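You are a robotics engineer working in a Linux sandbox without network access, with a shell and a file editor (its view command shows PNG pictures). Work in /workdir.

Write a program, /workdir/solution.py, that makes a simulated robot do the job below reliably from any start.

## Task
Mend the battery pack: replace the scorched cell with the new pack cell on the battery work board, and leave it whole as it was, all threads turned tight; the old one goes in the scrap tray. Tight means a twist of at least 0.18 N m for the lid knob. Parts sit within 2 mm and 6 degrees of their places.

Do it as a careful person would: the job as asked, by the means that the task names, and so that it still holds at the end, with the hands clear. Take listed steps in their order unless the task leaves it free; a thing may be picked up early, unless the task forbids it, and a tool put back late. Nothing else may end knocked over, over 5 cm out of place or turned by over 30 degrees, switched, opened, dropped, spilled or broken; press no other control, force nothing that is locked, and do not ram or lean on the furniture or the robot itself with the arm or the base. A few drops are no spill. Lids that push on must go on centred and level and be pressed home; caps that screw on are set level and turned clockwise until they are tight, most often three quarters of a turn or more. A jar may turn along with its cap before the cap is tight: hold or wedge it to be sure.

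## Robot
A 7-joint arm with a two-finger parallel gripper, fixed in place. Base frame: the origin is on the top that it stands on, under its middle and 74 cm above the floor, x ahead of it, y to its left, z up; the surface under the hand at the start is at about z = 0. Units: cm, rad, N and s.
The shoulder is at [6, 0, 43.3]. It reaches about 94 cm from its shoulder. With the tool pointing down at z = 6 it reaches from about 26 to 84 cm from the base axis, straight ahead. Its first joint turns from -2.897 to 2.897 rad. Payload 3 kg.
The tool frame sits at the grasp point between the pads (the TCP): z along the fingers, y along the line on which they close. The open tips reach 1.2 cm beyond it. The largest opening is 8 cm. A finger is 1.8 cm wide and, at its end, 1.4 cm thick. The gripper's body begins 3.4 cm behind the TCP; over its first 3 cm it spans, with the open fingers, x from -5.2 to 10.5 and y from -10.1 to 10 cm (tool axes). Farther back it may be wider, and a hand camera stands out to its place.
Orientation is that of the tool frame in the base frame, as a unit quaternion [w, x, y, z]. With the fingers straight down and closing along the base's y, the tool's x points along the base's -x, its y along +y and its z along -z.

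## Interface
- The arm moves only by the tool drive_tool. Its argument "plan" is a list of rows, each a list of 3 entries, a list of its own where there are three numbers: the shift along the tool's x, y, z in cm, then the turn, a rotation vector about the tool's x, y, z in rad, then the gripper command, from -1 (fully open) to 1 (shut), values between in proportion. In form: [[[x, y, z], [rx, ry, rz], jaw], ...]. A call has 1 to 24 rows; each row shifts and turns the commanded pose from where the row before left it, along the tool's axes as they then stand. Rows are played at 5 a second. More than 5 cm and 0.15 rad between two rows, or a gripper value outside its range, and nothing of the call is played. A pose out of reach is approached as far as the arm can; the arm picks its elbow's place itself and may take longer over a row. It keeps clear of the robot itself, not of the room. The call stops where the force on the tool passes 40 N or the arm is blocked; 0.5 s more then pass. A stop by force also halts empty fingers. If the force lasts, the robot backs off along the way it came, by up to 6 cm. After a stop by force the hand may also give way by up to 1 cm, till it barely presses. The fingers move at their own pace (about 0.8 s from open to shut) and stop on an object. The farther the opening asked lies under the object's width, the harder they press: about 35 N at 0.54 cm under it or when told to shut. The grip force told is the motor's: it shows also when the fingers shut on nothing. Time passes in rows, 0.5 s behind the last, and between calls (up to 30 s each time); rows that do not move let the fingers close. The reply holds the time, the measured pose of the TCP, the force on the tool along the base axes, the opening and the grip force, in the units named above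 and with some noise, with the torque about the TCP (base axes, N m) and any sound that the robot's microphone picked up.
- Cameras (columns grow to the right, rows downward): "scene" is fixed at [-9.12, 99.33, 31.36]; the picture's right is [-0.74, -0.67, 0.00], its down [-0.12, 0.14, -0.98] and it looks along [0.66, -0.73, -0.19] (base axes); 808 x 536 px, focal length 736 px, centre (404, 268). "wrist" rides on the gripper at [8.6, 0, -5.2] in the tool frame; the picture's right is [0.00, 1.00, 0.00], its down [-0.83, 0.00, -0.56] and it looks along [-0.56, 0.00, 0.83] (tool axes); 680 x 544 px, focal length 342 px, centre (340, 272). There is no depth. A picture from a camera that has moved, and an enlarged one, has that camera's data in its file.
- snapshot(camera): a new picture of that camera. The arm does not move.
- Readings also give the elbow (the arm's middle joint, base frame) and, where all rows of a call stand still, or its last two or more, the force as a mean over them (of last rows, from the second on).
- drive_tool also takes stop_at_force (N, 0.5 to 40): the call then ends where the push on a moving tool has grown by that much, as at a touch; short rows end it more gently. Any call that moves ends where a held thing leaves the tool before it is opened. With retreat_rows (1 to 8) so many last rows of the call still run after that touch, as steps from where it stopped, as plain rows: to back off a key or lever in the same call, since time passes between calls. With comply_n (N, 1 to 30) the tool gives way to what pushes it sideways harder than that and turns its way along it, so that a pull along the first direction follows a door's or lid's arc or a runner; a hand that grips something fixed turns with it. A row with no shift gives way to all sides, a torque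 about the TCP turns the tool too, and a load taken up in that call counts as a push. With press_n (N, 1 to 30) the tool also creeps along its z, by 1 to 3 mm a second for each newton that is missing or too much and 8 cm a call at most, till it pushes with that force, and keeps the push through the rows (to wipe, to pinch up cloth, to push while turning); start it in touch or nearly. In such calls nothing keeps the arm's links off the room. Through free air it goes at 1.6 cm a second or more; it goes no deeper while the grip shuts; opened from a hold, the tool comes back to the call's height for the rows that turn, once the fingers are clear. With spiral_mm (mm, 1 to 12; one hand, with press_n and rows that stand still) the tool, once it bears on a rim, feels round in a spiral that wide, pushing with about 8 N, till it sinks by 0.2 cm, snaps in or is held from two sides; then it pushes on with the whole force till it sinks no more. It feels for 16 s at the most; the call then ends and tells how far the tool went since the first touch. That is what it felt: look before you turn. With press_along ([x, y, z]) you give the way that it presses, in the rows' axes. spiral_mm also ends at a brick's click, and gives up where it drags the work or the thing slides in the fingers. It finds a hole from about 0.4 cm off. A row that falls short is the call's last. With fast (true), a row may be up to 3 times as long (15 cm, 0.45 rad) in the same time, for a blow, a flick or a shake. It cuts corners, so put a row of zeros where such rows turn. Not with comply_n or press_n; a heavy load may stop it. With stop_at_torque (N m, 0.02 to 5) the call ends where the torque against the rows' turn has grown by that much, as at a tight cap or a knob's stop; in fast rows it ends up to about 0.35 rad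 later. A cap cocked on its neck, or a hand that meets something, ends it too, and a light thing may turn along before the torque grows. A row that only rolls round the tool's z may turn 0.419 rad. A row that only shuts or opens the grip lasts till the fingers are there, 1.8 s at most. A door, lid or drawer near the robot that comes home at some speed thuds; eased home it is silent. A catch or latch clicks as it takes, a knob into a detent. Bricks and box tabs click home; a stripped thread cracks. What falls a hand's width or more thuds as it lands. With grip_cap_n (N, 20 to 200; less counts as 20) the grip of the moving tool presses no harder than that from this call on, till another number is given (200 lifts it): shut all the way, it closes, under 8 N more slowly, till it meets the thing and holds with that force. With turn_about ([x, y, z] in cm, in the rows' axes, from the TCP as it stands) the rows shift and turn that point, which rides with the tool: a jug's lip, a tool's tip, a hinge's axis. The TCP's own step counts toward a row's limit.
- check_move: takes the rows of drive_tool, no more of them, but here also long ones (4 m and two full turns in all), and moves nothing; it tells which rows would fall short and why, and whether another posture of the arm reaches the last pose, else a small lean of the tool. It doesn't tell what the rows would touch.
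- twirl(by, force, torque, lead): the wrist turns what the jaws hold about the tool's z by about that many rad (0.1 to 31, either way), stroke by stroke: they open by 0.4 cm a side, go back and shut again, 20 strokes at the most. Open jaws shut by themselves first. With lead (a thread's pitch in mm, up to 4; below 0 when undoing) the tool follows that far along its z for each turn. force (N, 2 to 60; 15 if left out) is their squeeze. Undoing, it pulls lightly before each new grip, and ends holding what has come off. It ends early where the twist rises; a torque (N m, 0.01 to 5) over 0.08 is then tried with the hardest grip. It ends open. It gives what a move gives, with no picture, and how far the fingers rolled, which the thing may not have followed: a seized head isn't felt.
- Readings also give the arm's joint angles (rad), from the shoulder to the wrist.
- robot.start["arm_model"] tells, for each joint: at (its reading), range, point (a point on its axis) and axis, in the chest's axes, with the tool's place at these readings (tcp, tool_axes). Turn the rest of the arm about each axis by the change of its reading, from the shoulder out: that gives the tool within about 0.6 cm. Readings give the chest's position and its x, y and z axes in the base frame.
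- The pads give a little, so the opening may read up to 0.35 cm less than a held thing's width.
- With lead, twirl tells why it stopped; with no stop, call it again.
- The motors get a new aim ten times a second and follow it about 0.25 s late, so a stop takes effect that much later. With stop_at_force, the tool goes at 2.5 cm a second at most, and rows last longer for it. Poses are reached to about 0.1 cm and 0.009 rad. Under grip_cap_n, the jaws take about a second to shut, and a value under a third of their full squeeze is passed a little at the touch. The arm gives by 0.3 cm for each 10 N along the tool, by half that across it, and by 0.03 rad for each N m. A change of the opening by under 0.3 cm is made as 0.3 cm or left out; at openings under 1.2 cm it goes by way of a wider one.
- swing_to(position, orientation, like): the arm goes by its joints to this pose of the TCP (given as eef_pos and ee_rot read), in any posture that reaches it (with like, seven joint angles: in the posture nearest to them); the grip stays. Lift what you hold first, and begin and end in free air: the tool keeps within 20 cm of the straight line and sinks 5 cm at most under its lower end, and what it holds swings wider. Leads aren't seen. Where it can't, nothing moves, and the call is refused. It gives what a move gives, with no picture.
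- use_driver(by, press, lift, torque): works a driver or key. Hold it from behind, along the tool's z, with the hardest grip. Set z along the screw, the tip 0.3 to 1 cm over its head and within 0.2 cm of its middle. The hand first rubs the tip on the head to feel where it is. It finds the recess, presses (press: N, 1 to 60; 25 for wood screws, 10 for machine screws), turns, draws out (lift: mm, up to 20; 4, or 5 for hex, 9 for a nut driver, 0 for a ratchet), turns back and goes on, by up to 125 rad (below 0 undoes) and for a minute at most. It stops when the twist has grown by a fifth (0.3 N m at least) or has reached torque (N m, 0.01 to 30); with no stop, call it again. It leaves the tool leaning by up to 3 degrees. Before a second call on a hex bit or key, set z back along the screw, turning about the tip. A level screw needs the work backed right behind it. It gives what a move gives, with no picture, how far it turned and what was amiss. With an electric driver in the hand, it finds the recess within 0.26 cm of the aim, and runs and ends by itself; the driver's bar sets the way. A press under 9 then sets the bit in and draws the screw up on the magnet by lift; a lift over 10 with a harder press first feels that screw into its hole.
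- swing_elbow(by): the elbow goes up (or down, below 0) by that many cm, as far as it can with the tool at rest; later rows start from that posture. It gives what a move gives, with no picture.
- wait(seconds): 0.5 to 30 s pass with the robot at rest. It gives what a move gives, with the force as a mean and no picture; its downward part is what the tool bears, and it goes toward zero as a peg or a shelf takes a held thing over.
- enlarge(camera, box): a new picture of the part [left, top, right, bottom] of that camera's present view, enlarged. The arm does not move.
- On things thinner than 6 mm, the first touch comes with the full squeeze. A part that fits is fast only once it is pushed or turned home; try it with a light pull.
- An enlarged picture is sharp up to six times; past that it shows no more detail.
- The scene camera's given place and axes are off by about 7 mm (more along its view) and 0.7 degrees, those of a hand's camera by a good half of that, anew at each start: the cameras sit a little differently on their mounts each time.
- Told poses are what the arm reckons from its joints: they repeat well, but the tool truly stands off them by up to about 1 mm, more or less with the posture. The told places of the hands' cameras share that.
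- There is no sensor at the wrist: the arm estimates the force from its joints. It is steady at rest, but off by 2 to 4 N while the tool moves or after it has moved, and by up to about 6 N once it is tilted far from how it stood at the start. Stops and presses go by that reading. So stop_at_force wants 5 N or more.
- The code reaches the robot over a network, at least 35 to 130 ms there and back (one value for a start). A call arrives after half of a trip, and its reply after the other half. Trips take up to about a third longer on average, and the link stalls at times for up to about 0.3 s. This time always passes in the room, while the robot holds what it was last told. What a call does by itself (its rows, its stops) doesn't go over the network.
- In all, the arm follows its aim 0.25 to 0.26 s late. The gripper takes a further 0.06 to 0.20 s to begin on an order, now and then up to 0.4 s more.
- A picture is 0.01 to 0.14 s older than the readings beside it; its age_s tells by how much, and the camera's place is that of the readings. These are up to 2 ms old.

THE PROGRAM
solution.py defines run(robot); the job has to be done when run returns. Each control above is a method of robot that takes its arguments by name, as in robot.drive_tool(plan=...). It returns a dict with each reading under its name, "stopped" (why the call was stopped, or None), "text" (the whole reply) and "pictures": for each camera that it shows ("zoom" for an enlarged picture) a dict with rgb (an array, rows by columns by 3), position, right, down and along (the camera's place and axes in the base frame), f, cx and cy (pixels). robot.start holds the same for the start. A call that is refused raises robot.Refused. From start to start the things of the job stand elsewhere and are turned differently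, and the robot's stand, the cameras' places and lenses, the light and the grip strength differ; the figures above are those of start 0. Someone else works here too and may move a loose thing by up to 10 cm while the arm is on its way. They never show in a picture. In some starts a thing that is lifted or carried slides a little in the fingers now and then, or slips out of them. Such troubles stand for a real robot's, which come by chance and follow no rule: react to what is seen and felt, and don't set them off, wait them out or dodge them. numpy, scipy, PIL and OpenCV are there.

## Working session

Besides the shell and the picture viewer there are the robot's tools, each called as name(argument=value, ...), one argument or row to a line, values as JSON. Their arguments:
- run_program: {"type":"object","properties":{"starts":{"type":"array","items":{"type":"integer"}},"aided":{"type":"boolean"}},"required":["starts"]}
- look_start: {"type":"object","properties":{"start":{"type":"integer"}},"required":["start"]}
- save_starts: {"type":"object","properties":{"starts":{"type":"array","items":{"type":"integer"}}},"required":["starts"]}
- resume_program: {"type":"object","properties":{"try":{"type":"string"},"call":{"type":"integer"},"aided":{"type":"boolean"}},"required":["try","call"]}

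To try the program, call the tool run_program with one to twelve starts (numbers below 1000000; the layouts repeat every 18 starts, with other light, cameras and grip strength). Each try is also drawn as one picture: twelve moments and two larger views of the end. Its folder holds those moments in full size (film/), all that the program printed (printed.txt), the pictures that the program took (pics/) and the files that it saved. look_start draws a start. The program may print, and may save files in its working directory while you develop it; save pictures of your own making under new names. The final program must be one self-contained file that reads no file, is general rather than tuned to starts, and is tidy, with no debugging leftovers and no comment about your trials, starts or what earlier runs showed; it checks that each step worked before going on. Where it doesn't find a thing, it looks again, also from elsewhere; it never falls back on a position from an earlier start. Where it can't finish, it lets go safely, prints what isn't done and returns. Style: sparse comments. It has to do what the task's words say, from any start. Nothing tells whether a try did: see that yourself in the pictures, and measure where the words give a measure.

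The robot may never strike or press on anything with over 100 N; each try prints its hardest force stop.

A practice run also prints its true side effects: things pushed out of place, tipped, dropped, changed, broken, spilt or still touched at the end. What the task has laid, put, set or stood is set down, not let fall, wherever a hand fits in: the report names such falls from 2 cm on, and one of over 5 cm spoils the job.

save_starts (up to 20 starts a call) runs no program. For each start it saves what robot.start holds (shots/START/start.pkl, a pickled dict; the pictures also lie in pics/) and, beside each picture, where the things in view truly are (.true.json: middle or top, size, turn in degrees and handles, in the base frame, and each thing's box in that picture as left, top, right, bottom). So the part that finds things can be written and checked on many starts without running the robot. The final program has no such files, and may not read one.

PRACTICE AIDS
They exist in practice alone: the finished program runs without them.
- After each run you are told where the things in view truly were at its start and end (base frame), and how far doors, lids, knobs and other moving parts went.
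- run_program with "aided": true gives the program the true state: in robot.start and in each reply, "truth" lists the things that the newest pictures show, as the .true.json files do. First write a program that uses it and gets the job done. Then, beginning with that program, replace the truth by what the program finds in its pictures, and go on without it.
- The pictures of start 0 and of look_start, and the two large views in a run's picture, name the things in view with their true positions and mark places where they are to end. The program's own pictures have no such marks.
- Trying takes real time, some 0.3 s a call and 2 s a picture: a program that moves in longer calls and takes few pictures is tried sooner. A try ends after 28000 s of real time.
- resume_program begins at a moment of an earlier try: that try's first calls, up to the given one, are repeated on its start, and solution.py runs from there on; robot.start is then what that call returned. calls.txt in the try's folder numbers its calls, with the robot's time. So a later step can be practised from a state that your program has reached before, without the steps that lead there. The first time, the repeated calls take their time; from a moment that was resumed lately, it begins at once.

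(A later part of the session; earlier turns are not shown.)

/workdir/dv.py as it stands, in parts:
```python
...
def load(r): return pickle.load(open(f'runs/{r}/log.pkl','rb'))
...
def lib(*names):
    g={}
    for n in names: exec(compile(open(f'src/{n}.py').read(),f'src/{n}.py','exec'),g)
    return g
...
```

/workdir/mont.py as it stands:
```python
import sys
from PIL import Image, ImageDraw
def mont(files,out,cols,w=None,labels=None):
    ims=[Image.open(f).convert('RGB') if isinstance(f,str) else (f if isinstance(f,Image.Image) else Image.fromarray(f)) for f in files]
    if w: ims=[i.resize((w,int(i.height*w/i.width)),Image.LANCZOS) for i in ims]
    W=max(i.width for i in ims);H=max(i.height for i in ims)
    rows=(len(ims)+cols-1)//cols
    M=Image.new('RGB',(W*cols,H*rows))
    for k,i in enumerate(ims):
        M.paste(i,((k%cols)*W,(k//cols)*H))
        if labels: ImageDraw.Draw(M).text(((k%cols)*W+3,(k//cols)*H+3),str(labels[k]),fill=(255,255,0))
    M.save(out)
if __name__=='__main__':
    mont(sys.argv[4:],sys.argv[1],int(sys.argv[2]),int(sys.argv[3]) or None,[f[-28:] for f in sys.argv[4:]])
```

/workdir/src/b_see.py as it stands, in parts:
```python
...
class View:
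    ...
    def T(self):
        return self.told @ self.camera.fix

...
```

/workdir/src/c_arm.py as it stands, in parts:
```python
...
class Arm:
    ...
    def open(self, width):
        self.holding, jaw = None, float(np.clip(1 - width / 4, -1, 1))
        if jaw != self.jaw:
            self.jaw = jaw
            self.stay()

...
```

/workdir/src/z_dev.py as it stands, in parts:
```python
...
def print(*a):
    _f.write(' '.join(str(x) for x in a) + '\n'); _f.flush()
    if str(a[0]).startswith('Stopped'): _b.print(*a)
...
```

```bash
cd /workdir && cat src/b_see.py rp.py
```

```text
# Seeing

MOUNT = frame([8.64, 0, -5.14], Rotation.from_rotvec([0, -.5972, 0]).as_matrix() @ [[0, -1, 0], [1, 0, 0], [0, 0, 1]])


def finger_boxes(opening):
    """Corners of the pads and shanks in the tool frame."""
    boxes = []
    for side in (-1, 1):
        for rings in (((1.25, -.05, 1.5, .95), (-1., -.05, 1.6, .95)), ((-.8, .3, 1.7, 1.), (-3.6, 1.2, 2.9, 1.15)),
                      ((-3.2, .6, 2.9, 1.2), (-4.5, 0, 2.9, 1.2))):
            boxes.append(np.array([[x, side * (opening / 2 + y), z]
                                   for z, inner, outer, half in rings for y in (inner, outer) for x in (-half, half)]))
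    return boxes


class Camera:
    def __init__(self):
        self.fix, self.gain = np.eye(4), np.ones(3, np.float32)


class View:
    def __init__(self, picture, camera, opening=None):
        axes = np.c_[picture['right'], picture['down'], picture['along']]
        self.told = frame(picture['position'], Rotation.from_matrix(axes).as_matrix())
        self.tool = self.told @ inv(MOUNT)
        self.raw, self.camera, self.opening = np.asarray(picture['rgb']), camera, opening
        self.f, self.centre = picture['f'], np.array([picture['cx'], picture['cy']]) - .5

    @property
    def T(self):
        return self.told @ self.camera.fix

    @property
    def rgb(self):
        return self.raw * self.camera.gain

    def pixels(self, P):
        depth = np.maximum(P[..., 2:], 1e-3)
        return np.clip(self.f * P[..., :2] / depth + self.centre, -2e4, 2e4)

    def project(self, P):
        return self.pixels(apply(inv(self.T), P))

    def on_level(self, uv, z):
        T = self.T
        ray = lift((np.reshape(uv, (-1, 2)) - self.centre) / self.f, 1) @ T[:3, :3].T
        return T[:3, 3] + ray * (z - T[2, 3]) / np.minimum(ray[:, 2:], -1e-6)

    def clear(self):
        """1 where no finger is in the way."""
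        mask = np.ones(self.raw.shape[:2], np.uint8)
        if self.opening is not None:
            for box in finger_boxes(self.opening):
                cv2.fillConvexPoly(mask, cv2.convexHull(self.project(apply(self.tool, box)).astype(np.int32)), 0)
        return cv2.erode(mask, np.ones((5, 5)), borderValue=0).astype(np.float32)

    def plan(self, image, T, xs, ys):
        """The image as it lies in the xy plane of T, with rows along ys."""
        x, y = np.meshgrid(xs, ys)
        return sample(image, self.project(apply(T, np.stack([x, y, 0 * x], -1))))

    def silhouette(self, body, shrink=1):
        mask = np.zeros(self.raw[::shrink, ::shrink].shape[:2], np.uint8)
        corners = (self.project(apply(body.T, body.shape.corners)) * 16 / shrink).round().astype(np.int32)
        for prism in np.split(corners, np.cumsum([2 * len(p.outline) for p in body.shape.prisms[:-1]], dtype=int)):
            cv2.fillConvexPoly(mask, cv2.convexHull(prism), 1, shift=4)
        return mask


def sample(image, uv):
    uv = np.asarray(uv, np.float32)
    grid = uv.reshape(len(uv), -1, 2)
    return cv2.remap(image, grid, None, cv2.INTER_LINEAR).reshape(uv.shape[:-1] + image.shape[2:])


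def in_sight(view, clear, P, bodies, own=None):
    seen = sample(clear, view.project(P)) > .99
    for body in bodies:
        back = inv(body.T)
        eye, local = apply(back, view.T[:3, 3]), apply(back, P)
        for prism in body.shape.prisms:
            if prism is not own:
                seen &= ~prism.hides(eye, local)
    return seen


def trace(rgb, uv, normal, colour, reach):
    """Looks along each normal for the edge of that colour; gives its offset and how clear it is."""
    steps = np.arange(-np.ceil(reach) - 4.5, np.ceil(reach) + 3.1, .5)
    line = uv[:, None] + steps[:, None] * normal[:, None]
    profile = sum(sample(rgb, line + k * normal[:, None, ::-1] * [-1, 1]) for k in (-1, 0, 1)) / 3
    deep, profile, steps = profile[:, :-11], profile[:, 3:], steps[3:]
    inside, outside = (profile[:, :-8] + profile[:, 1:-7]) / 2, (profile[:, 8:] + profile[:, 7:-1]) / 2
    slope = norm(profile[:, 5:-3] - profile[:, 3:-5], axis=2)
    steps = steps[4:-4]
    ratio = np.log((inside.sum(2) + 20) / (outside.sum(2) + 20))
    if colour in COLOURS:
        contrast = .5 * ramp(np.abs(ratio), .15, .4) * (colour == 'grey')
        gate = np.maximum(share(inside, colour), .7 * share(deep, colour))
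        gate *= np.maximum(1 - share(outside, colour), contrast)
    else:
        gate = ramp({'dark': -ratio, 'light': ratio, 'any': np.abs(ratio)}[colour], .04, .2)
    score = np.sqrt(slope) * gate * np.exp(-.5 * (steps / (.7 * reach + .5)) ** 2)
    best = score.argmax(1)
    rows = np.arange(len(uv))
    peak = np.maximum(slope - .4 * slope[rows, best, None], 0) * (np.abs(steps - steps[best, None]) <= 1.5) + 1e-9
    return (peak * steps).sum(1) / peak.sum(1), gate[rows, best] * ramp(slope[rows, best], 3, 12)


def find_screw(view, grey, T, point, reach):
    steps = np.arange(-1.2, 1.21, .03)
    patch = np.log(view.plan(grey, T @ flat(*point), steps, steps) + 10)
    blob = cv2.GaussianBlur(patch, (0, 0), 7) - cv2.GaussianBlur(patch, (0, 0), 3.5)
    x, y = np.meshgrid(steps, steps)
    i, j = np.unravel_index(np.argmax(blob * (np.hypot(x, y) < reach)), blob.shape)
    peak = np.maximum(blob - .6 * blob[i, j], 0) * (np.hypot(x - x[i, j], y - y[i, j]) < .2) + 1e-12
    spot = point + [(peak * x).sum() / peak.sum(), (peak * y).sum() / peak.sum(), 0]
    return view.project(apply(T, spot)), ramp(blob[i, j], .03, .08)


def button_outline(view, T):
    """How clearly the plane T shows, near its origin, the round edge of a cell's plus button."""
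    steps = np.arange(-1, 1.001, .02)
    plan = cv2.GaussianBlur(np.log(view.plan(view.rgb.mean(2), T, steps, steps) + 10), (0, 0), 1)
    rays = np.stack([circle(radius) for radius in np.arange(.28, .45, .02)])
    return max(np.percentile(np.ptp(sample(plan, (rays + shift + 1) / .02), axis=0), 30)
               for shift in product(np.arange(-.24, .25, .03), repeat=2))


def observe(view, body, others, reach):
    """Rows of model point, pixel found, normal and weight, and the number of points in sight."""
    rgb, clear, T = view.rgb, view.clear(), body.T
    eye = apply(inv(T), view.T[:3, 3])
    rows, expected = [np.zeros((0, 8))], 0
    for part in (*body.shape.prisms, *body.shape.marks):
        edge = part.contour(eye) if part.colour else ()
        if len(edge):
            edge = edge[in_sight(view, clear, apply(T, edge[:, :3]), others, part)
                        & in_sight(view, clear, apply(T, edge[:, :3]), [body] * isinstance(part, Prism), part)]
        if not len(edge):
            continue
        uv, ahead, out = (view.project(apply(T, edge[:, :3] + d)) for d in (0, .02 * edge[:, 3:6], .02 * edge[:, 6:]))
        normal = unit(ahead - uv)[:, ::-1] * [-1, 1]
        normal *= np.sign(((out - uv) * normal).sum(1))[:, None]
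        scale = view.f / np.median(norm(edge[:, :3] - eye, axis=1))
        span = min(reach, .2) if isinstance(part, Mark) else reach
        offset, weight = trace(rgb, uv, normal, part.colour, max(1.5, span * scale))
        rows.append(np.c_[edge[:, :3], uv + offset[:, None] * normal, normal, weight])
        expected += len(edge)
    for point in body.shape.screws:
        if in_sight(view, clear, apply(T, point + lift(circle(.5, 6), .05)), [body, *others]).all():
            uv, weight = find_screw(view, rgb.mean(2), T, point, min(reach + .1, .45))
            rows.append(np.array([[*point, *uv, *normal, weight] for normal in np.eye(2)] * 12))
            expected += 24
    return np.vstack(rows), expected


def fit(views, loose, others=(), reaches=(.5, .25, .12, .06), camera_slack=None):
    """Shifts bodies till their edges match the views; gives the share of each one's edges that do.

    loose holds a body, how far each of its six coordinates may be off, and optionally the frame that these refer to.
    """
    bodies = [entry[0] for entry in loose]
    pivots = [entry[2] if len(entry) > 2 else entry[0].T for entry in loose]
    tails = [inv(pivot) @ body.T for pivot, body in zip(pivots, bodies)]
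    camera, first_fix = views[0].camera, views[0].camera.fix
    slack = np.array([entry[1] for entry in loose] + [camera_slack or [0] * 6], float)
    x = np.zeros(np.count_nonzero(slack))

    def place(x):
        v = slack.copy()
        v[slack > 0] *= x
        for body, pivot, tail, step in zip(bodies, pivots, tails, v):
            body.T = pivot @ twist(step) @ tail
        camera.fix = first_fix @ twist(v[-1])

    def misses(x):
        place(x)
        return np.concatenate([((view.project(apply(body.T, rows[:, :3])) - rows[:, 3:5]) * rows[:, 5:7]).sum(1)
                               for view, body, rows, _ in seen])

    for reach in reaches:
        seen = [(view, body, *observe(view, body, [b for b in (*bodies, *others) if b is not body], reach))
                for view in views for body in bodies]
        weight = np.concatenate([rows[:, 7] for _, _, rows, _ in seen])
        for spread in (max(1., 12 * reach), max(.7, 6 * reach), .7):
            miss = misses(x)
            J = np.stack([(misses(x + 1e-3 * step) - miss) / 1e-3 for step in np.eye(len(x))], 1)
            w = weight / (1 + (miss / spread) ** 2)
            x = x - np.linalg.solve(J.T @ (w[:, None] * J) + np.eye(len(x)), J.T @ (w * miss) + x)
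    good = (np.abs(misses(x)) < 1.2) * (weight > .3)
    owner = np.concatenate([np.full(len(rows), bodies.index(body)) for _, body, rows, _ in seen])
    return [good[owner == i].sum() / max(20, sum(n for _, b, _, n in seen if b is body)) for i, body in enumerate(bodies)]


class Patches:
    """The patches of a shape's colours in a view, at half size, leaving out what the known things explain."""

    def __init__(self, view, shape, known):
        rgb, valid = view.rgb, view.clear()[::2, ::2] > 0
        mask = cv2.GaussianBlur(np.max([share(rgb, colour) for colour in shape.colours], 0), (0, 0), 2)[::2, ::2] > .45
        mask = ndimage.binary_fill_holes(ndimage.binary_opening(mask) if shape is LID else mask)
        for body in known:
            free = cv2.dilate(view.silhouette(body, 2), np.ones((5, 5))) == 0
            if body.shape.colours & shape.colours:
                valid &= free
            elif body.shape is not BENCH:
                valid &= free | mask
        self.view, self.valid = view, valid.astype(np.uint8)
        _, self.labels, stats, self.centres = cv2.connectedComponentsWithStats((mask & valid).astype(np.uint8))
        self.areas = np.r_[0, stats[1:, cv2.CC_STAT_AREA]]
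        self.support = np.where(cv2.dilate(np.float32(self.labels > 0), np.ones((7, 7))) > 0, 1, self.valid * -1.)

    def compare(self, body):
        """The areas shared and covered by the body's silhouette and the patches it meets, and their offset."""
        drawn = self.view.silhouette(body, 2) & self.valid
        counts = np.bincount(self.labels[drawn > 0], minlength=len(self.areas))
        areas, shared = self.areas * (counts > .1 * np.minimum(self.areas, counts.sum())), counts[1:].sum()
        if not areas.any():
            return 0, counts.sum(), None
        moments = cv2.moments(drawn)
        offset = areas @ self.centres / areas.sum() - np.array([moments['m10'], moments['m01']]) / moments['m00']
        return shared, max(areas.sum(), shared) + counts[0], 2 * offset


def whereabouts(patches, shape, level, allowed):
    """Points on things of the shape's colour, likeliest first, each with the view that shows it."""
    found = []
    for own in patches:
        view = own.view
        for label in np.flatnonzero(own.areas > 10):
            uv = 2 * own.centres[label]
            ground = level(view.on_level(uv, BOARD_TOP + 1)[0])
            heights = ground + np.arange(1, 12 - ground, .5)
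            P = np.vstack([view.on_level(uv, z) for z in heights])
            support = sum(sample(np.float32(other.support), other.view.project(P) / 2) for other in patches) - .03 * heights
            p = P[support.argmax()]
            area = own.areas[label] * (2 * norm(p - view.T[:3, 3]) / view.f) ** 2
            size = area / np.prod(np.ptp(shape.corners, axis=0)) ** (2 / 3)
            if allowed(p) and .15 < size < 5:
                found.append((support.max() + min(size, 1), p, view))
    points = []
    for _, p, view in sorted(found, key=first, reverse=True):
        if all(norm(p - other) > 1.5 for other, _ in points):
            points.append((p, view))
    return points


def overlay(patches, body, height_slack):
    """Shifts a body till its silhouettes lie on the patches; gives how well they then agree."""
    for _ in range(3):
        results = [own.compare(body) for own in patches]
        rows, offsets = [np.diag([.5, .5, 1 / height_slack])], [np.zeros(3)]
        for own, (_, _, offset) in zip(patches, results):
            if offset is not None:
                uv = own.view.project(body.middle + np.r_[np.zeros((1, 3)), .1 * np.eye(3)])
                rows.append(10 * (uv[1:] - uv[0]).T)
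                offsets.append(offset)
        agreement = sum(r[0] for r in results) / max(sum(r[1] for r in results), 1)
        if agreement < .08:
            break
        body.T = flat(*np.linalg.lstsq(np.vstack(rows), np.concatenate(offsets), rcond=None)[0]) @ body.T
    return agreement


def attitudes(shape):
    """Ways for a loose thing to rest and to lean, leaving out those that differ only by being upside down."""
    yaws = [flat(yaw=yaw) for yaw in np.arange(0, np.pi, min(.9 / shape.radius, .4))]
    if shape.order > 1:
        return ([np.eye(4), *(yaw @ pitch(np.pi / 2) for yaw in yaws)],
                [yaw @ pitch(angle) for yaw in yaws for angle in (np.pi / 2, -1.1, 1.1, -.6, .6)] + [np.eye(4)])
    rests = [np.eye(4), ON_SIDE, pitch(np.pi / 2), pitch(np.pi / 2) @ ON_SIDE][:4 if shape is LID else 1]
    leans = [pitch(angle) @ roll for angle in (0, -.3, .3, -.65, .65, -1, 1) for roll in (np.eye(4), ON_SIDE)]
    return tuple([yaw @ T for yaw in yaws for T in group] for group in (rests, leans * (shape is not TRAY)))


def match_bench(view, around=None, step=.5):
    """The likeliest pose of the work board in one view, and its score."""
    rgb, clear = view.rgb, view.clear()
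    reach = 130 if around is None else 40
    origin = np.zeros(2) if around is None else around[:2, 3]
    grid = np.arange(-reach, reach + .01, step)
    layers = {}
    for colour, z, bias in (('cool', BOARD_TOP, .5), ('orange', 2.4, 0), ('red', KNOB_SEAT + 1.1, 0)):
        image = cv2.GaussianBlur((share(rgb, colour) - bias) * clear, (0, 0), 1)
        layers[colour] = cv2.GaussianBlur(view.plan(image, flat(*origin, z), grid, grid), (0, 0), .4 / step)
    x, y = np.meshgrid(*[np.arange(-36, 36.01, step)] * 2)
    best = (-np.inf, None)
    yaws = np.arange(0, TURN, .05) if around is None else heading(around) + np.arange(-.1, .11, .01)
    for yaw in yaws:
        a, b = x * np.cos(yaw) + y * np.sin(yaw), y * np.cos(yaw) - x * np.sin(yaw)
        board = (np.abs(a) < 29) & (np.abs(b - 5) < 10)
        border = (np.abs(a) < 33) & (b > -9) & (b < 14) & ~board
        knobs = np.hypot(np.abs(a) - STUDS[1], b)
        masks = {'cool': [(board, 1.5), (border, -1.5)],
                 'orange': [(np.hypot(a + 17, b) < 1.6, .7), ((np.abs(a) < 5) & (np.abs(np.abs(b) - 3.7) < .5), .7)],
                 'red': [(knobs < 1.2, 1.), ((np.abs(a) < 4) & (np.abs(b) < 1.2), -1.)]}
        score = sum(cv2.filter2D(layers[colour], -1, sum(w * m / m.sum() for m, w in parts).astype(np.float32),
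                                 borderType=cv2.BORDER_CONSTANT) for colour, parts in masks.items())
        i, j = np.unravel_index(score.argmax(), score.shape)
        if score[i, j] > best[0]:
            best = (score[i, j], flat(origin[0] + grid[j], origin[1] + grid[i], 0, yaw))
    return best


def balance(view, bench):
    """Sets the camera's gains by the work board's colour."""
    xs, ys = np.arange(-27, 27.1), np.arange(5, 14.1)
    T = bench @ flat(z=BOARD_TOP)
    patch = view.plan(view.raw.astype(np.float32), T, xs, ys)
    patch = patch[(view.plan(view.clear(), T, xs, ys) > .99) & (share(patch, 'cool') > .3)]
    if len(patch) > 30:
        view.camera.gain = (BOARD_RGB / np.median(patch, 0)).astype(np.float32)
"""replay a recorded try with the code it ran (or the present one) and stop at a call; gives job + module dict"""
import pickle,glob,re,numpy as np,os,sys
from PIL import Image
from dv import lib,overlay,crop
from mont import mont
class Stop(BaseException): pass
def records(run):
    rec=pickle.load(open(f'/workdir/runs/{run}/rec.pkl','rb'))
    files={c:sorted(glob.glob(f'/workdir/runs/{run}/pics/*_{c}.png'),key=lambda f:int(os.path.basename(f).split('_')[0])) for c in('wrist','scene','zoom')}
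    for n,k,x in rec:
        for c,p in (x.get('pictures') or {}).items():
            p['file']=files[c].pop(0)
    return rec
def pic(x,c='wrist'):
    p=dict(x['pictures'][c]); p['rgb']=np.array(Image.open(p['file']).convert('RGB')); return p
class Fake:
    class Refused(Exception): pass
    def __init__(s,rec,stop): s.rec,s.n,s.stop=rec,0,stop; s.start=s.full(rec[0][2])
    def full(s,x):
        x=dict(x)
        if x.get('pictures'): x['pictures']={c:pic(x,c) for c in x['pictures']}
        return x
    def __getattr__(s,name):
        def call(**k):
            s.n+=1
            if s.n>s.stop or s.n>=len(s.rec): raise Stop
            n,kk,x=s.rec[s.n]
            if n!=name: print('diverged at',s.n,name,n); raise Stop
            return s.full(x)
        return call
def replay(run,stop=10**9,own=True,hook=None):
    rec=records(run)
    if own:
        src=open(f'/workdir/runs/{run}/solution.py').read().split('import time as _time')[0]; g={}; exec(compile(src,'sol','exec'),g)
    else: g=lib('a_geom','b_see','c_arm','d_world','e_hand','f_job')
    if hook: hook(g)
    r=Fake(rec,stop); job=g['Mender'](r)
    try:
        for step in job.steps(): job.persist(*step[1:])
    except Stop: pass
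    except g['Trouble'] as t: print('Trouble',t)
    return job,g,rec
def view_at(job,g,rec,i):
    op=[x['grip_width'] for n,k,x in rec[:i+1] if 'grip_width' in x][-1]
    return g['View'](pic(rec[i][2]),job.arm.camera,op)
```

```bash
cd /workdir && python3 -c "
import pickle,numpy as np
s=pickle.load(open('shots/0/start.pkl','rb'))
print(s.keys())
import pprint; pprint.pprint(s['arm_model'])
print({k:v for k,v in s.items() if k not in('pictures','arm_model','text','truth')})
"; ls runs
```

```text
dict_keys(['stopped', 'text', 'time', 'eef_pos', 'ee_rot', 'force', 'ft_torque', 'grip_width', 'grip_force', 'joint angles', 'elbow', 'chest position', 'chest axes', 'pictures', 'arm_model'])
{'at': [1.19747, -0.04468, 0.01745, 2.40786, 0.00105, 0.77859, 1.21318],
 'axis': [[0.0, 0.0, 1.0],
          [-0.9311, 0.3648, 0.0],
          [-0.0163, -0.0417, 0.999],
          [-0.9373, 0.3484, -0.0008],
          [0.2452, 0.658, -0.712],
          [-0.9371, 0.3492, 0.0],
          [0.0, -0.0001, -1.0]],
 'point': [[6.0, 0.0, 0.0],
           [6.0, 0.0, 0.0],
           [5.48, -1.32, 31.57],
           [8.36, 6.41, 31.94],
           [19.81, 37.18, 10.39],
           [19.81, 37.18, 10.39],
           [22.89, 45.43, -0.31]],
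 'range': [[-2.86234, 2.86234],
           [-1.72788, 1.72788],
           [-2.86234, 2.86234],
           [0.10472, 3.03687],
           [-2.86234, 2.86234],
           [-0.57596, 3.12414],
           [-3.64774, 2.07694]],
 'slides': [False, False, False, False, False, False, False],
 'tcp': [22.89, 45.43, -10.31],
 'tool_axes': [[-1.0, -0.0009, 0.0],
               [-0.0009, 1.0, -0.0001],
               [0.0, -0.0001, -1.0]]}
{'stopped': None, 'time': 0.0, 'eef_pos': [22.89, 45.44, 32.99], 'ee_rot': [0.0, -0.001, 1.0, 0.0], 'force': [0.0, 0.0, 0.0], 'ft_torque': [0.0, 0.0, 0.0], 'grip_width': 8.01, 'grip_force': 0.1, 'joint angles': [1.197, -0.045, 0.017, 2.409, 0.002, 0.778, 1.213], 'elbow': [8.41, 6.41, 75.21], 'chest position': [0.0, -0.01, 43.3], 'chest axes': [[1.0, 0.0, 0.0], [0.0, 1.0, 0.0], [0.0, 0.0, 1.0]]}
002_start1
003_start1
004_start1
005_start1
006_start3
006_start6
007_start22
007_start24
007_start25
007_start4
007_start6
007_start7
008_start1
008_start3
008_start6
009_start0
009_start15
009_start16
009_start3
009_start7
009_start8
010_start20
010_start23
010_start27
010_start28
010_start29
010_start30
010_start31
010_start32
011_start0
012_start15
012_start16
012_start2
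012_start3
012_start5
012_start7
013_start19
013_start21
013_start26
013_start33
013_start34
013_start35
```

```bash
cd /workdir && cat > t19.py <<'E'
import sys,numpy as np
from rp import *
from scipy.spatial.transform import Rotation
g=lib('a_geom','b_see','c_arm')
np.set_printoptions(suppress=True,precision=2,linewidth=200)
import pickle
rec=pickle.load(open(f'runs/{sys.argv[1]}/rec.pkl','rb'))
a,b=int(sys.argv[2]),int(sys.argv[3])
for i,(n,k,x) in enumerate(rec):
    if a<=i<=b and 'joint angles' in x and n=='drive_tool' and len(k['plan'])>3:
        w,xx,y,z=x['ee_rot'];T=g['frame'](x['eef_pos'],Rotation.from_quat([xx,y,z,w]).as_matrix())
        print(i,len(k['plan']),np.array(x['eef_pos']).round(0),'z',T[:3,2],'wt %.2f'%g['wrist_turn'](T),'q',np.array(x['joint angles']),'el',np.array(x['elbow']).round(0),x['stopped'] or '')
E
python3 t19.py 013_start33 0 400 | cut -c1-170
```

```text
2 8 [ 38. -32.  38.] z [ 0.  0. -1.] wt -0.03 q [ 0.13 -0.35 -0.89  2.44 -0.33  0.95 -0.5 ] el [ 1. -7. 75.] 
4 21 [ 46. -35.  21.] z [ 0.    0.01 -1.  ] wt -1.65 q [-0.04  0.41 -0.65  2.27  0.46  0.59  0.54] el [25. -6. 70.] 
7 16 [ 42. -34.  16.] z [ 0.  0. -1.] wt -0.04 q [-0.38  0.39 -0.33  2.39  0.33  0.4  -0.97] el [23. -9. 70.] 
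10 6 [ 35. -33.  19.] z [ 0.  0. -1.] wt 0.05 q [-0.39  0.2  -0.41  2.6   0.24  0.37 -1.01] el [18. -8. 73.] 
13 19 [ 38. -45.  28.] z [-0.  0. -1.] wt 1.73 q [-0.52  0.24 -0.42  2.2   0.15  0.73 -2.62] el [ 17. -10.  72.] 
16 15 [ 48. -37.  19.] z [-0.01  0.   -1.  ] wt 2.57 q [-0.5   0.44 -0.2   2.17  0.16  0.55 -3.47] el [ 23. -11.  68.] 
19 24 [ 24. -35.  19.] z [ 0. -0. -1.] wt -0.24 q [ 0.03  0.21 -1.    2.72  0.54  0.35 -0.93] el [17. -7. 73.] 
20 12 [ 17. -34.  12.] z [ 0. -0. -1.] wt -1.03 q [-0.38  0.44 -0.62  2.68  1.22  0.27 -0.65] el [ 23. -12.  69.] 
21 11 [ 17. -34.   8.] z [-0. -0. -1.] wt -1.03 q [-0.5   0.59 -0.47  2.57  1.47  0.26 -0.86] el [ 25. -15.  66.] 
23 24 [ 18. -50.   8.] z [ 0.  0. -1.] wt 2.15 q [-0.98  0.68 -0.27  2.22  0.59  0.31 -3.36] el [ 18. -23.  63.] 
30 24 [ 18. -49.   8.] z [-0.39  0.44 -0.81] wt -0.41 q [-0.37  1.24 -0.97  1.78  0.73  1.3  -0.84] el [ 33. -18.  49.] 
31 7 [ 18. -49.   8.] z [-0.05  0.71 -0.7 ] wt -0.92 q [-0.63  1.27 -0.93  1.56  0.87  1.69 -0.38] el [ 28. -24.  48.] 
32 8 [ 18. -49.   5.] z [-0.05  0.71 -0.7 ] wt -0.92 q [-0.66  1.31 -0.89  1.53  0.88  1.66 -0.37] el [ 27. -24.  46.] 
34 14 [ 18. -45.   2.] z [-0.05  0.71 -0.7 ] wt -0.93 q [-0.6   1.34 -0.86  1.63  0.94  1.58 -0.4 ] el [ 29. -23.  45.] 
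38 6 [ 18. -45.   4.] z [-0.05  0.71 -0.7 ] wt -0.93 q [-0.58  1.3  -0.88  1.67  0.92  1.59 -0.41] el [ 29. -23.  47.] 
39 24 [ 20. -44.   8.] z [ 0.27  0.01 -0.96] wt 0.65 q [-0.43  0.78 -0.77  2.33  1.55  0.74 -2.51] el [ 28. -16.  62.] 
40 10 [ 20. -43.   8.] z [ 0.5   0.5  -0.71] wt 1.49 q [-0.77  0.89 -0.69  2.03  1.15  1.39 -3.04] el [ 23. -24.  58.] 
43 5 [ 20. -43.   7.] z [ 0.5   0.49 -0.71] wt 1.49 q [-0.79  0.92 -0.67  2.01  1.17  1.38 -3.05] el [ 23. -24.  57.] 
44 5 [ 20. -43.   6.] z [ 0.5   0.5  -0.71] wt 1.49 q [-0.8   0.94 -0.65  2.    1.18  1.37 -3.06] el [ 23. -25.  57.] 
46 6 [ 18. -46.   9.] z [ 0.5   0.5  -0.71] wt 1.54 q [-0.82  0.91 -0.71  1.97  1.12  1.44 -3.04] el [ 22. -25.  58.] 
48 10 [ 21. -43.  14.] z [ 0. -0. -1.] wt 1.23 q [-0.14  0.7  -0.93  2.42  1.18  0.6  -2.82] el [ 29. -10.  64.] 
54 24 [ 24. -47.  12.] z [-0.43  0.75 -0.5 ] wt -0.66 q [-0.47  1.45 -1.07  1.3   0.7   2.   -0.62] el [ 31. -21.  43.] 
55 12 [ 24. -47.   7.] z [-0.43  0.75 -0.5 ] wt -0.66 q [-0.55  1.48 -0.96  1.23  0.69  1.94 -0.56] el [ 30. -22.  41.] 
57 14 [ 21. -44.   5.] z [-0.43  0.75 -0.5 ] wt -0.66 q [-0.45  1.46 -0.94  1.44  0.7   1.82 -0.6 ] el [ 32. -20.  42.] 
60 4 [ 22. -44.   6.] z [-0.43  0.75 -0.5 ] wt -0.66 q [-0.44  1.44 -0.94  1.46  0.69  1.82 -0.61] el [ 32. -20.  43.] 
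61 24 [ 18. -38.   8.] z [ 0.07  0.08 -0.99] wt 1.39 q [-0.4   0.67 -0.66  2.48  1.34  0.51 -3.13] el [ 27. -14.  64.] 
62 9 [ 17. -36.   8.] z [ 0.    0.5  -0.87] wt 2.12 q [-0.52  0.73 -0.69  2.33  0.81  0.95 -3.48] el [ 26. -17.  62.] 
63 7 [ 17. -36.   6.] z [ 0.    0.5  -0.87] wt 2.12 q [-0.55  0.8  -0.65  2.3   0.86  0.93 -3.52] el [ 27. -18.  60.] 
65 5 [ 17. -36.   4.] z [ 0.02  0.52 -0.86] wt 2.11 q [-0.58  0.84 -0.62  2.26  0.88  0.95 -3.52] el [ 27. -20.  59.] 
66 6 [ 17. -35.   3.] z [ 0.02  0.52 -0.86] wt 2.11 q [-0.6   0.86 -0.6   2.25  0.89  0.94 -3.52] el [ 27. -20.  59.] stopped in row 6: the force on the tool changed by a
68 6 [ 17. -38.   7.] z [ 0.01  0.52 -0.85] wt 2.12 q [-0.58  0.79 -0.67  2.23  0.79  1.02 -3.46] el [ 26. -19.  61.] 
70 16 [  8. -29.   9.] z [ 0.  0. -1.] wt 1.12 q [-0.43  0.56 -0.68  2.73  1.71  0.35 -3.15] el [ 24. -14.  67.] 
73 10 [ 16. -42.   9.] z [ 0.    0.01 -1.  ] wt 1.96 q [-0.43  0.69 -0.7   2.43  1.25  0.45 -3.63] el [ 26. -15.  64.] 
80 24 [ 17. -34.   9.] z [ 0. -0. -1.] wt -1.13 q [-0.13  0.68 -0.79  2.61  1.55  0.46 -0.75] el [29. -9. 64.] 
81 5 [ 17. -34.   8.] z [ 0. -0. -1.] wt -1.13 q [-0.16  0.72 -0.75  2.58  1.6   0.47 -0.79] el [ 30. -10.  63.] 
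83 14 [ 17. -34.   3.] z [ 0. -0. -1.] wt -1.12 q [-0.24  0.88 -0.65  2.48  1.78  0.5  -0.91] el [ 33. -12.  58.] 
86 4 [ 17. -34.   4.] z [ 0. -0. -1.] wt -1.12 q [-0.23  0.85 -0.67  2.5   1.75  0.49 -0.89] el [ 32. -11.  59.] 
87 24 [ 17. -34.   5.] z [ 0.  0. -1.] wt 1.91 q [ 0.45  1.59 -1.06  2.58  2.02  1.33 -3.64] el [38.  7. 39.] 
89 16 [ 17. -34.   5.] z [ 0.02  0.   -1.  ] wt 1.94 q [ 0.46  1.63 -1.08  2.57  2.04  1.38 -3.65] el [37.  7. 37.] stopped in row 8: the arm was blocked (forearm on some
91 6 [ 17. -34.  10.] z [ 0.02  0.   -1.  ] wt 1.94 q [ 0.49  1.61 -1.19  2.64  1.94  1.44 -3.65] el [37.  8. 39.] 
92 11 [ 17. -34.  26.] z [ 0.02  0.   -1.  ] wt 1.94 q [ 0.55  1.4  -1.68  2.71  1.41  1.47 -3.63] el [37.  9. 50.] 
```

```bash
cd /workdir && for r in 012_start15 012_start16 013_start26; do echo $r; python3 t19.py $r 0 900 | grep -v "z \[ *-\?0\.0*1\? *-\?0\.0*1\? *-1\. *\]" | cut -c1-170 | head -30; done; python3 - <<'E'
import pickle,glob,numpy as np
np.set_printoptions(suppress=True,precision=2,linewidth=200)
for f in sorted(glob.glob('/workdir/runs/01[23]*/rec.pkl')):
    rec=pickle.load(open(f,'rb')); q=np.array([x['joint angles'] for n,k,x in rec if 'joint angles' in x]); e=np.array([x['elbow'] for n,k,x in rec if 'elbow' in x])
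    print(f.split('/')[-2],q.min(0)[2:],q.max(0)[2:],e[:,2].min())
E
```

```text
012_start15
173 6 [ 59. -33.  10.] z [-0.01 -0.02 -1.  ] wt 0.72 q [-0.42  0.76 -0.13  1.89  0.16  0.5  -1.61] el [ 31. -12.  61.] 
210 24 [ 16. -50.  16.] z [ 0.48  0.52 -0.71] wt -1.53 q [-1.03  0.76 -0.58  1.84  0.86  1.48  0.23] el [ 16. -25.  61.] 
212 16 [ 16. -51.   5.] z [ 0.5   0.51 -0.7 ] wt -1.55 q [-1.11  1.02 -0.5   1.71  0.98  1.4   0.17] el [ 16. -29.  54.] 
214 14 [ 18. -48.   2.] z [ 0.5  0.5 -0.7] wt -1.60 q [-1.08  1.05 -0.45  1.75  1.04  1.32  0.15] el [ 17. -29.  52.] 
218 4 [ 18. -48.   3.] z [ 0.5   0.51 -0.7 ] wt -1.59 q [-1.07  1.02 -0.46  1.78  1.03  1.32  0.15] el [ 18. -29.  54.] 
219 24 [ 19. -47.   8.] z [ 0.12 -0.14 -0.98] wt -0.34 q [-1.13  0.62 -0.04  2.31  1.14  0.09 -1.4 ] el [ 16. -23.  64.] 
220 12 [ 19. -47.   8.] z [ 0.7   0.01 -0.71] wt 0.82 q [-1.71  0.66  0.24  2.23  1.26  0.67 -2.7 ] el [  4. -26.  63.] 
223 5 [ 19. -47.   7.] z [ 0.7   0.01 -0.71] wt 0.82 q [-1.71  0.7   0.23  2.2   1.28  0.66 -2.72] el [  4. -27.  62.] 
224 5 [ 19. -47.   6.] z [ 0.7   0.01 -0.71] wt 0.82 q [-1.71  0.72  0.23  2.19  1.28  0.66 -2.73] el [  4. -27.  62.] 
226 6 [ 16. -47.   9.] z [ 0.7   0.01 -0.71] wt 0.89 q [-1.74  0.63  0.19  2.24  1.21  0.72 -2.69] el [  3. -25.  64.] 
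012_start16
185 19 [ 56. -18.  12.] z [-0.64  0.32 -0.7 ] wt -0.87 q [-0.51  0.91  0.17  1.52 -0.06  1.5   0.13] el [ 33. -14.  56.] 
186 16 [ 56. -18.   5.] z [-0.64  0.31 -0.7 ] wt -0.87 q [-0.49  1.06  0.15  1.44 -0.07  1.44  0.13] el [ 34. -14.  52.] 
188 13 [ 53. -17.   2.] z [-0.64  0.31 -0.7 ] wt -0.87 q [-0.51  1.07  0.16  1.56 -0.08  1.31  0.14] el [ 34. -14.  51.] 
191 7 [ 53. -17.   4.] z [-0.64  0.31 -0.7 ] wt -0.87 q [-0.52  1.    0.17  1.6  -0.07  1.33  0.14] el [ 34. -14.  53.] 
192 24 [ 45. -14.   9.] z [ 0.46  0.37 -0.81] wt 0.51 q [-1.37  0.89  0.48  2.49 -1.27 -0.27 -0.46] el [ 16. -28.  58.] 
195 5 [ 45. -13.   7.] z [ 0.5   0.5  -0.71] wt 0.70 q [-1.88  1.28  0.75  2.48 -1.29  0.12 -0.88] el [  2. -32.  46.] 
196 5 [ 44. -13.   7.] z [ 0.5   0.5  -0.71] wt 0.70 q [-1.87  1.3   0.73  2.46 -1.29  0.11 -0.89] el [  2. -32.  46.] 
198 6 [ 42. -16.  10.] z [ 0.49  0.5  -0.71] wt 0.79 q [-2.06  1.27  0.83  2.55 -1.18  0.24 -1.04] el [ -4. -31.  47.] 
013_start26
25 24 [64.  3. 15.] z [-0.36 -0.42 -0.83] wt -0.09 q [ 0.86  1.01 -0.83  1.69  0.33  1.18 -0.92] el [30. 18. 55.] 
26 20 [65.  0. 12.] z [-0.37  0.79 -0.49] wt -1.68 q [ 0.22  1.16 -0.64  1.37  1.23  1.84  0.37] el [38.  2. 50.] 
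27 9 [65.  0.  9.] z [-0.37  0.79 -0.5 ] wt -1.68 q [ 0.19  1.23 -0.61  1.32  1.24  1.81  0.36] el [38.  1. 48.] 
29 13 [63.  4.  6.] z [-0.37  0.79 -0.5 ] wt -1.73 q [ 0.27  1.23 -0.59  1.41  1.28  1.75  0.33] el [38.  4. 48.] 
33 7 [63.  4.  9.] z [-0.37  0.79 -0.5 ] wt -1.73 q [ 0.28  1.16 -0.61  1.47  1.26  1.76  0.34] el [38.  4. 50.] 
34 24 [60.  2. 13.] z [-0.19 -0.15 -0.97] wt -0.21 q [ 0.89  0.84 -0.81  2.05  0.66  0.81 -1.  ] el [28. 17. 60.] 
35 20 [56. -1. 12.] z [-0.35  0.35 -0.87] wt 1.72 q [ 0.21  0.66 -0.33  2.01  0.62  1.03 -2.92] el [31.  3. 64.] 
36 15 [56. -1.  6.] z [-0.35  0.35 -0.87] wt 1.72 q [ 0.18  0.82 -0.29  1.94  0.69  0.96 -2.98] el [34.  3. 59.] 
38 5 [56. -1.  4.] z [-0.35  0.35 -0.87] wt 1.72 q [ 0.17  0.85 -0.27  1.92  0.69  0.94 -2.98] el [35.  3. 58.] 
39 6 [56. -1.  3.] z [-0.35  0.35 -0.87] wt 1.72 q [ 0.17  0.87 -0.27  1.91  0.7   0.94 -2.99] el [35.  3. 58.] 
41 6 [58. -3.  7.] z [-0.35  0.35 -0.87] wt 1.74 q [ 0.17  0.81 -0.32  1.89  0.66  1.02 -2.97] el [34.  2. 59.] 
43 24 [52.  3. 15.] z [ 0.16  0.04 -0.99] wt -0.57 q [ 0.74  0.43 -0.51  2.48  1.11  0.22 -1.06] el [23. 10. 69.] 
56 24 [55.  1.  9.] z [ 0.41 -0.14 -0.9 ] wt -1.24 q [ 0.68  0.75 -0.45  2.12  2.61  0.02 -1.87] el [29. 14. 62.] 
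57 5 [54.  3.  9.] z [ 0.34 -0.36 -0.87] wt -1.84 q [ 0.88  0.9  -0.56  2.01  2.75 -0.2  -1.42] el [28. 20. 58.] 
58 6 [54.  3.  8.] z [ 0.34 -0.36 -0.87] wt -1.84 q [ 0.88  0.94 -0.51  2.02  2.5  -0.18 -1.12] el [28. 20. 56.] 
60 14 [55.  1.  5.] z [ 0.35 -0.35 -0.87] wt -1.79 q [ 0.84  1.03 -0.5   1.96  2.48 -0.14 -1.09] el [30. 20. 53.] stopped in row 12: the force on the tool changed by as m
61 6 [53.  3.  9.] z [ 0.35 -0.36 -0.87] wt -1.84 q [ 0.9   0.91 -0.51  2.06  2.46 -0.18 -1.09] el [27. 20. 57.] 
92 9 [60. -4. 12.] z [-0.49  0.52 -0.7 ] wt -1.36 q [ 0.35  1.04 -0.71  1.57  0.93  1.65  0.08] el [36.  5. 54.] 
93 13 [60. -4.  7.] z [-0.49  0.52 -0.7 ] wt -1.36 q [ 0.31  1.16 -0.67  1.5   0.97  1.6   0.07] el [38.  5. 50.] 
95 14 [58. -2.  3.] z [-0.49  0.52 -0.7 ] wt -1.40 q [ 0.36  1.17 -0.63  1.59  1.01  1.52  0.04] el [37.  7. 50.] 
100 4 [58. -2.  4.] z [-0.49  0.51 -0.7 ] wt -1.39 q [ 0.38  1.15 -0.65  1.61  1.01  1.53  0.04] el [37.  7. 50.] 
101 24 [55. -1. 10.] z [ 0.38  0.19 -0.91] wt -0.24 q [ 0.64  0.66 -0.54  2.3   2.01  0.45 -2.13] el [29. 11. 64.] 
102 6 [54. -1. 10.] z [ 0.49  0.5  -0.71] wt 0.29 q [ 0.51  0.66 -0.6   2.39  2.08  0.95 -2.66] el [30.  8. 64.] 
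105 5 [54. -1.  8.] z [ 0.49  0.5  -0.71] wt 0.28 q [ 0.5   0.7  -0.58  2.36  2.11  0.97 -2.67] el [31.  8. 63.] 
106 5 [54. -0.  8.] z [ 0.49  0.5  -0.71] wt 0.28 q [ 0.49  0.73 -0.57  2.35  2.13  0.98 -2.68] el [31.  8. 62.] 
108 6 [52. -3. 11.] z [ 0.49  0.5  -0.71] wt 0.36 q [ 0.49  0.62 -0.64  2.45  2.04  0.98 -2.69] el [29.  7. 65.] 
117 24 [58. -4. 12.] z [-0.48  0.72 -0.5 ] wt -1.47 q [ 0.28  1.15 -0.76  1.51  1.1   1.92  0.13] el [38.  3. 51.] 
118 12 [58. -4.  7.] z [-0.48  0.72 -0.5 ] wt -1.47 q [ 0.24  1.25 -0.72  1.44  1.14  1.88  0.12] el [38.  2. 47.] 
120 13 [56. -1.  5.] z [-0.48  0.72 -0.5 ] wt -1.51 q [ 0.33  1.24 -0.7   1.55  1.18  1.81  0.09] el [38.  5. 48.] 
124 4 [56. -1.  6.] z [-0.48  0.72 -0.5 ] wt -1.51 q [ 0.34  1.22 -0.71  1.58  1.18  1.82  0.09] el [38.  5. 48.] 
012_start15 [-1.03  1.18 -1.21  0.09 -3.55] [1.34 2.72 1.45 1.48 1.7 ] 45.5
012_start16 [-0.41  1.36 -1.41 -0.27 -3.13] [1.17 2.69 0.48 1.5  2.07] 45.59
012_start2 [-0.7   1.07 -0.71 -0.02 -3.38] [0.59 2.62 0.8  1.1  1.62] 47.21
012_start3 [-0.71  1.05 -0.46  0.09 -3.24] [0.39 2.67 0.86 1.   1.52] 46.7
012_start5 [-0.92  1.02 -0.36 -0.1  -3.48] [0.29 2.76 1.04 1.01 1.44] 45.9
012_start7 [-0.92  1.38 -0.37 -0.37 -3.46] [0.28 2.91 2.11 0.93 1.38] 50.08
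013_start19 [-0.64  1.21 -1.53 -0.52 -3.16] [1.31 2.88 0.75 1.67 1.  ] 42.39
013_start21 [-0.14  1.22 -1.17 -0.55 -2.72] [1.1  2.64 0.98 1.51 2.07] 44.11
013_start26 [-1.06  1.3  -0.07 -0.58 -3.29] [0.07 2.65 2.88 1.92 1.15] 47.4
013_start33 [-1.68  1.23 -0.33  0.26 -3.65] [-0.2   2.73  2.04  2.    0.55] 37.49
013_start34 [-0.55  1.06 -0.62 -0.23 -3.14] [0.95 2.89 1.73 1.9  1.74] 45.11
013_start35 [-2.56  1.29 -0.96 -0.08 -3.43] [0.11 2.94 2.07 2.03 1.11] 44.91
```

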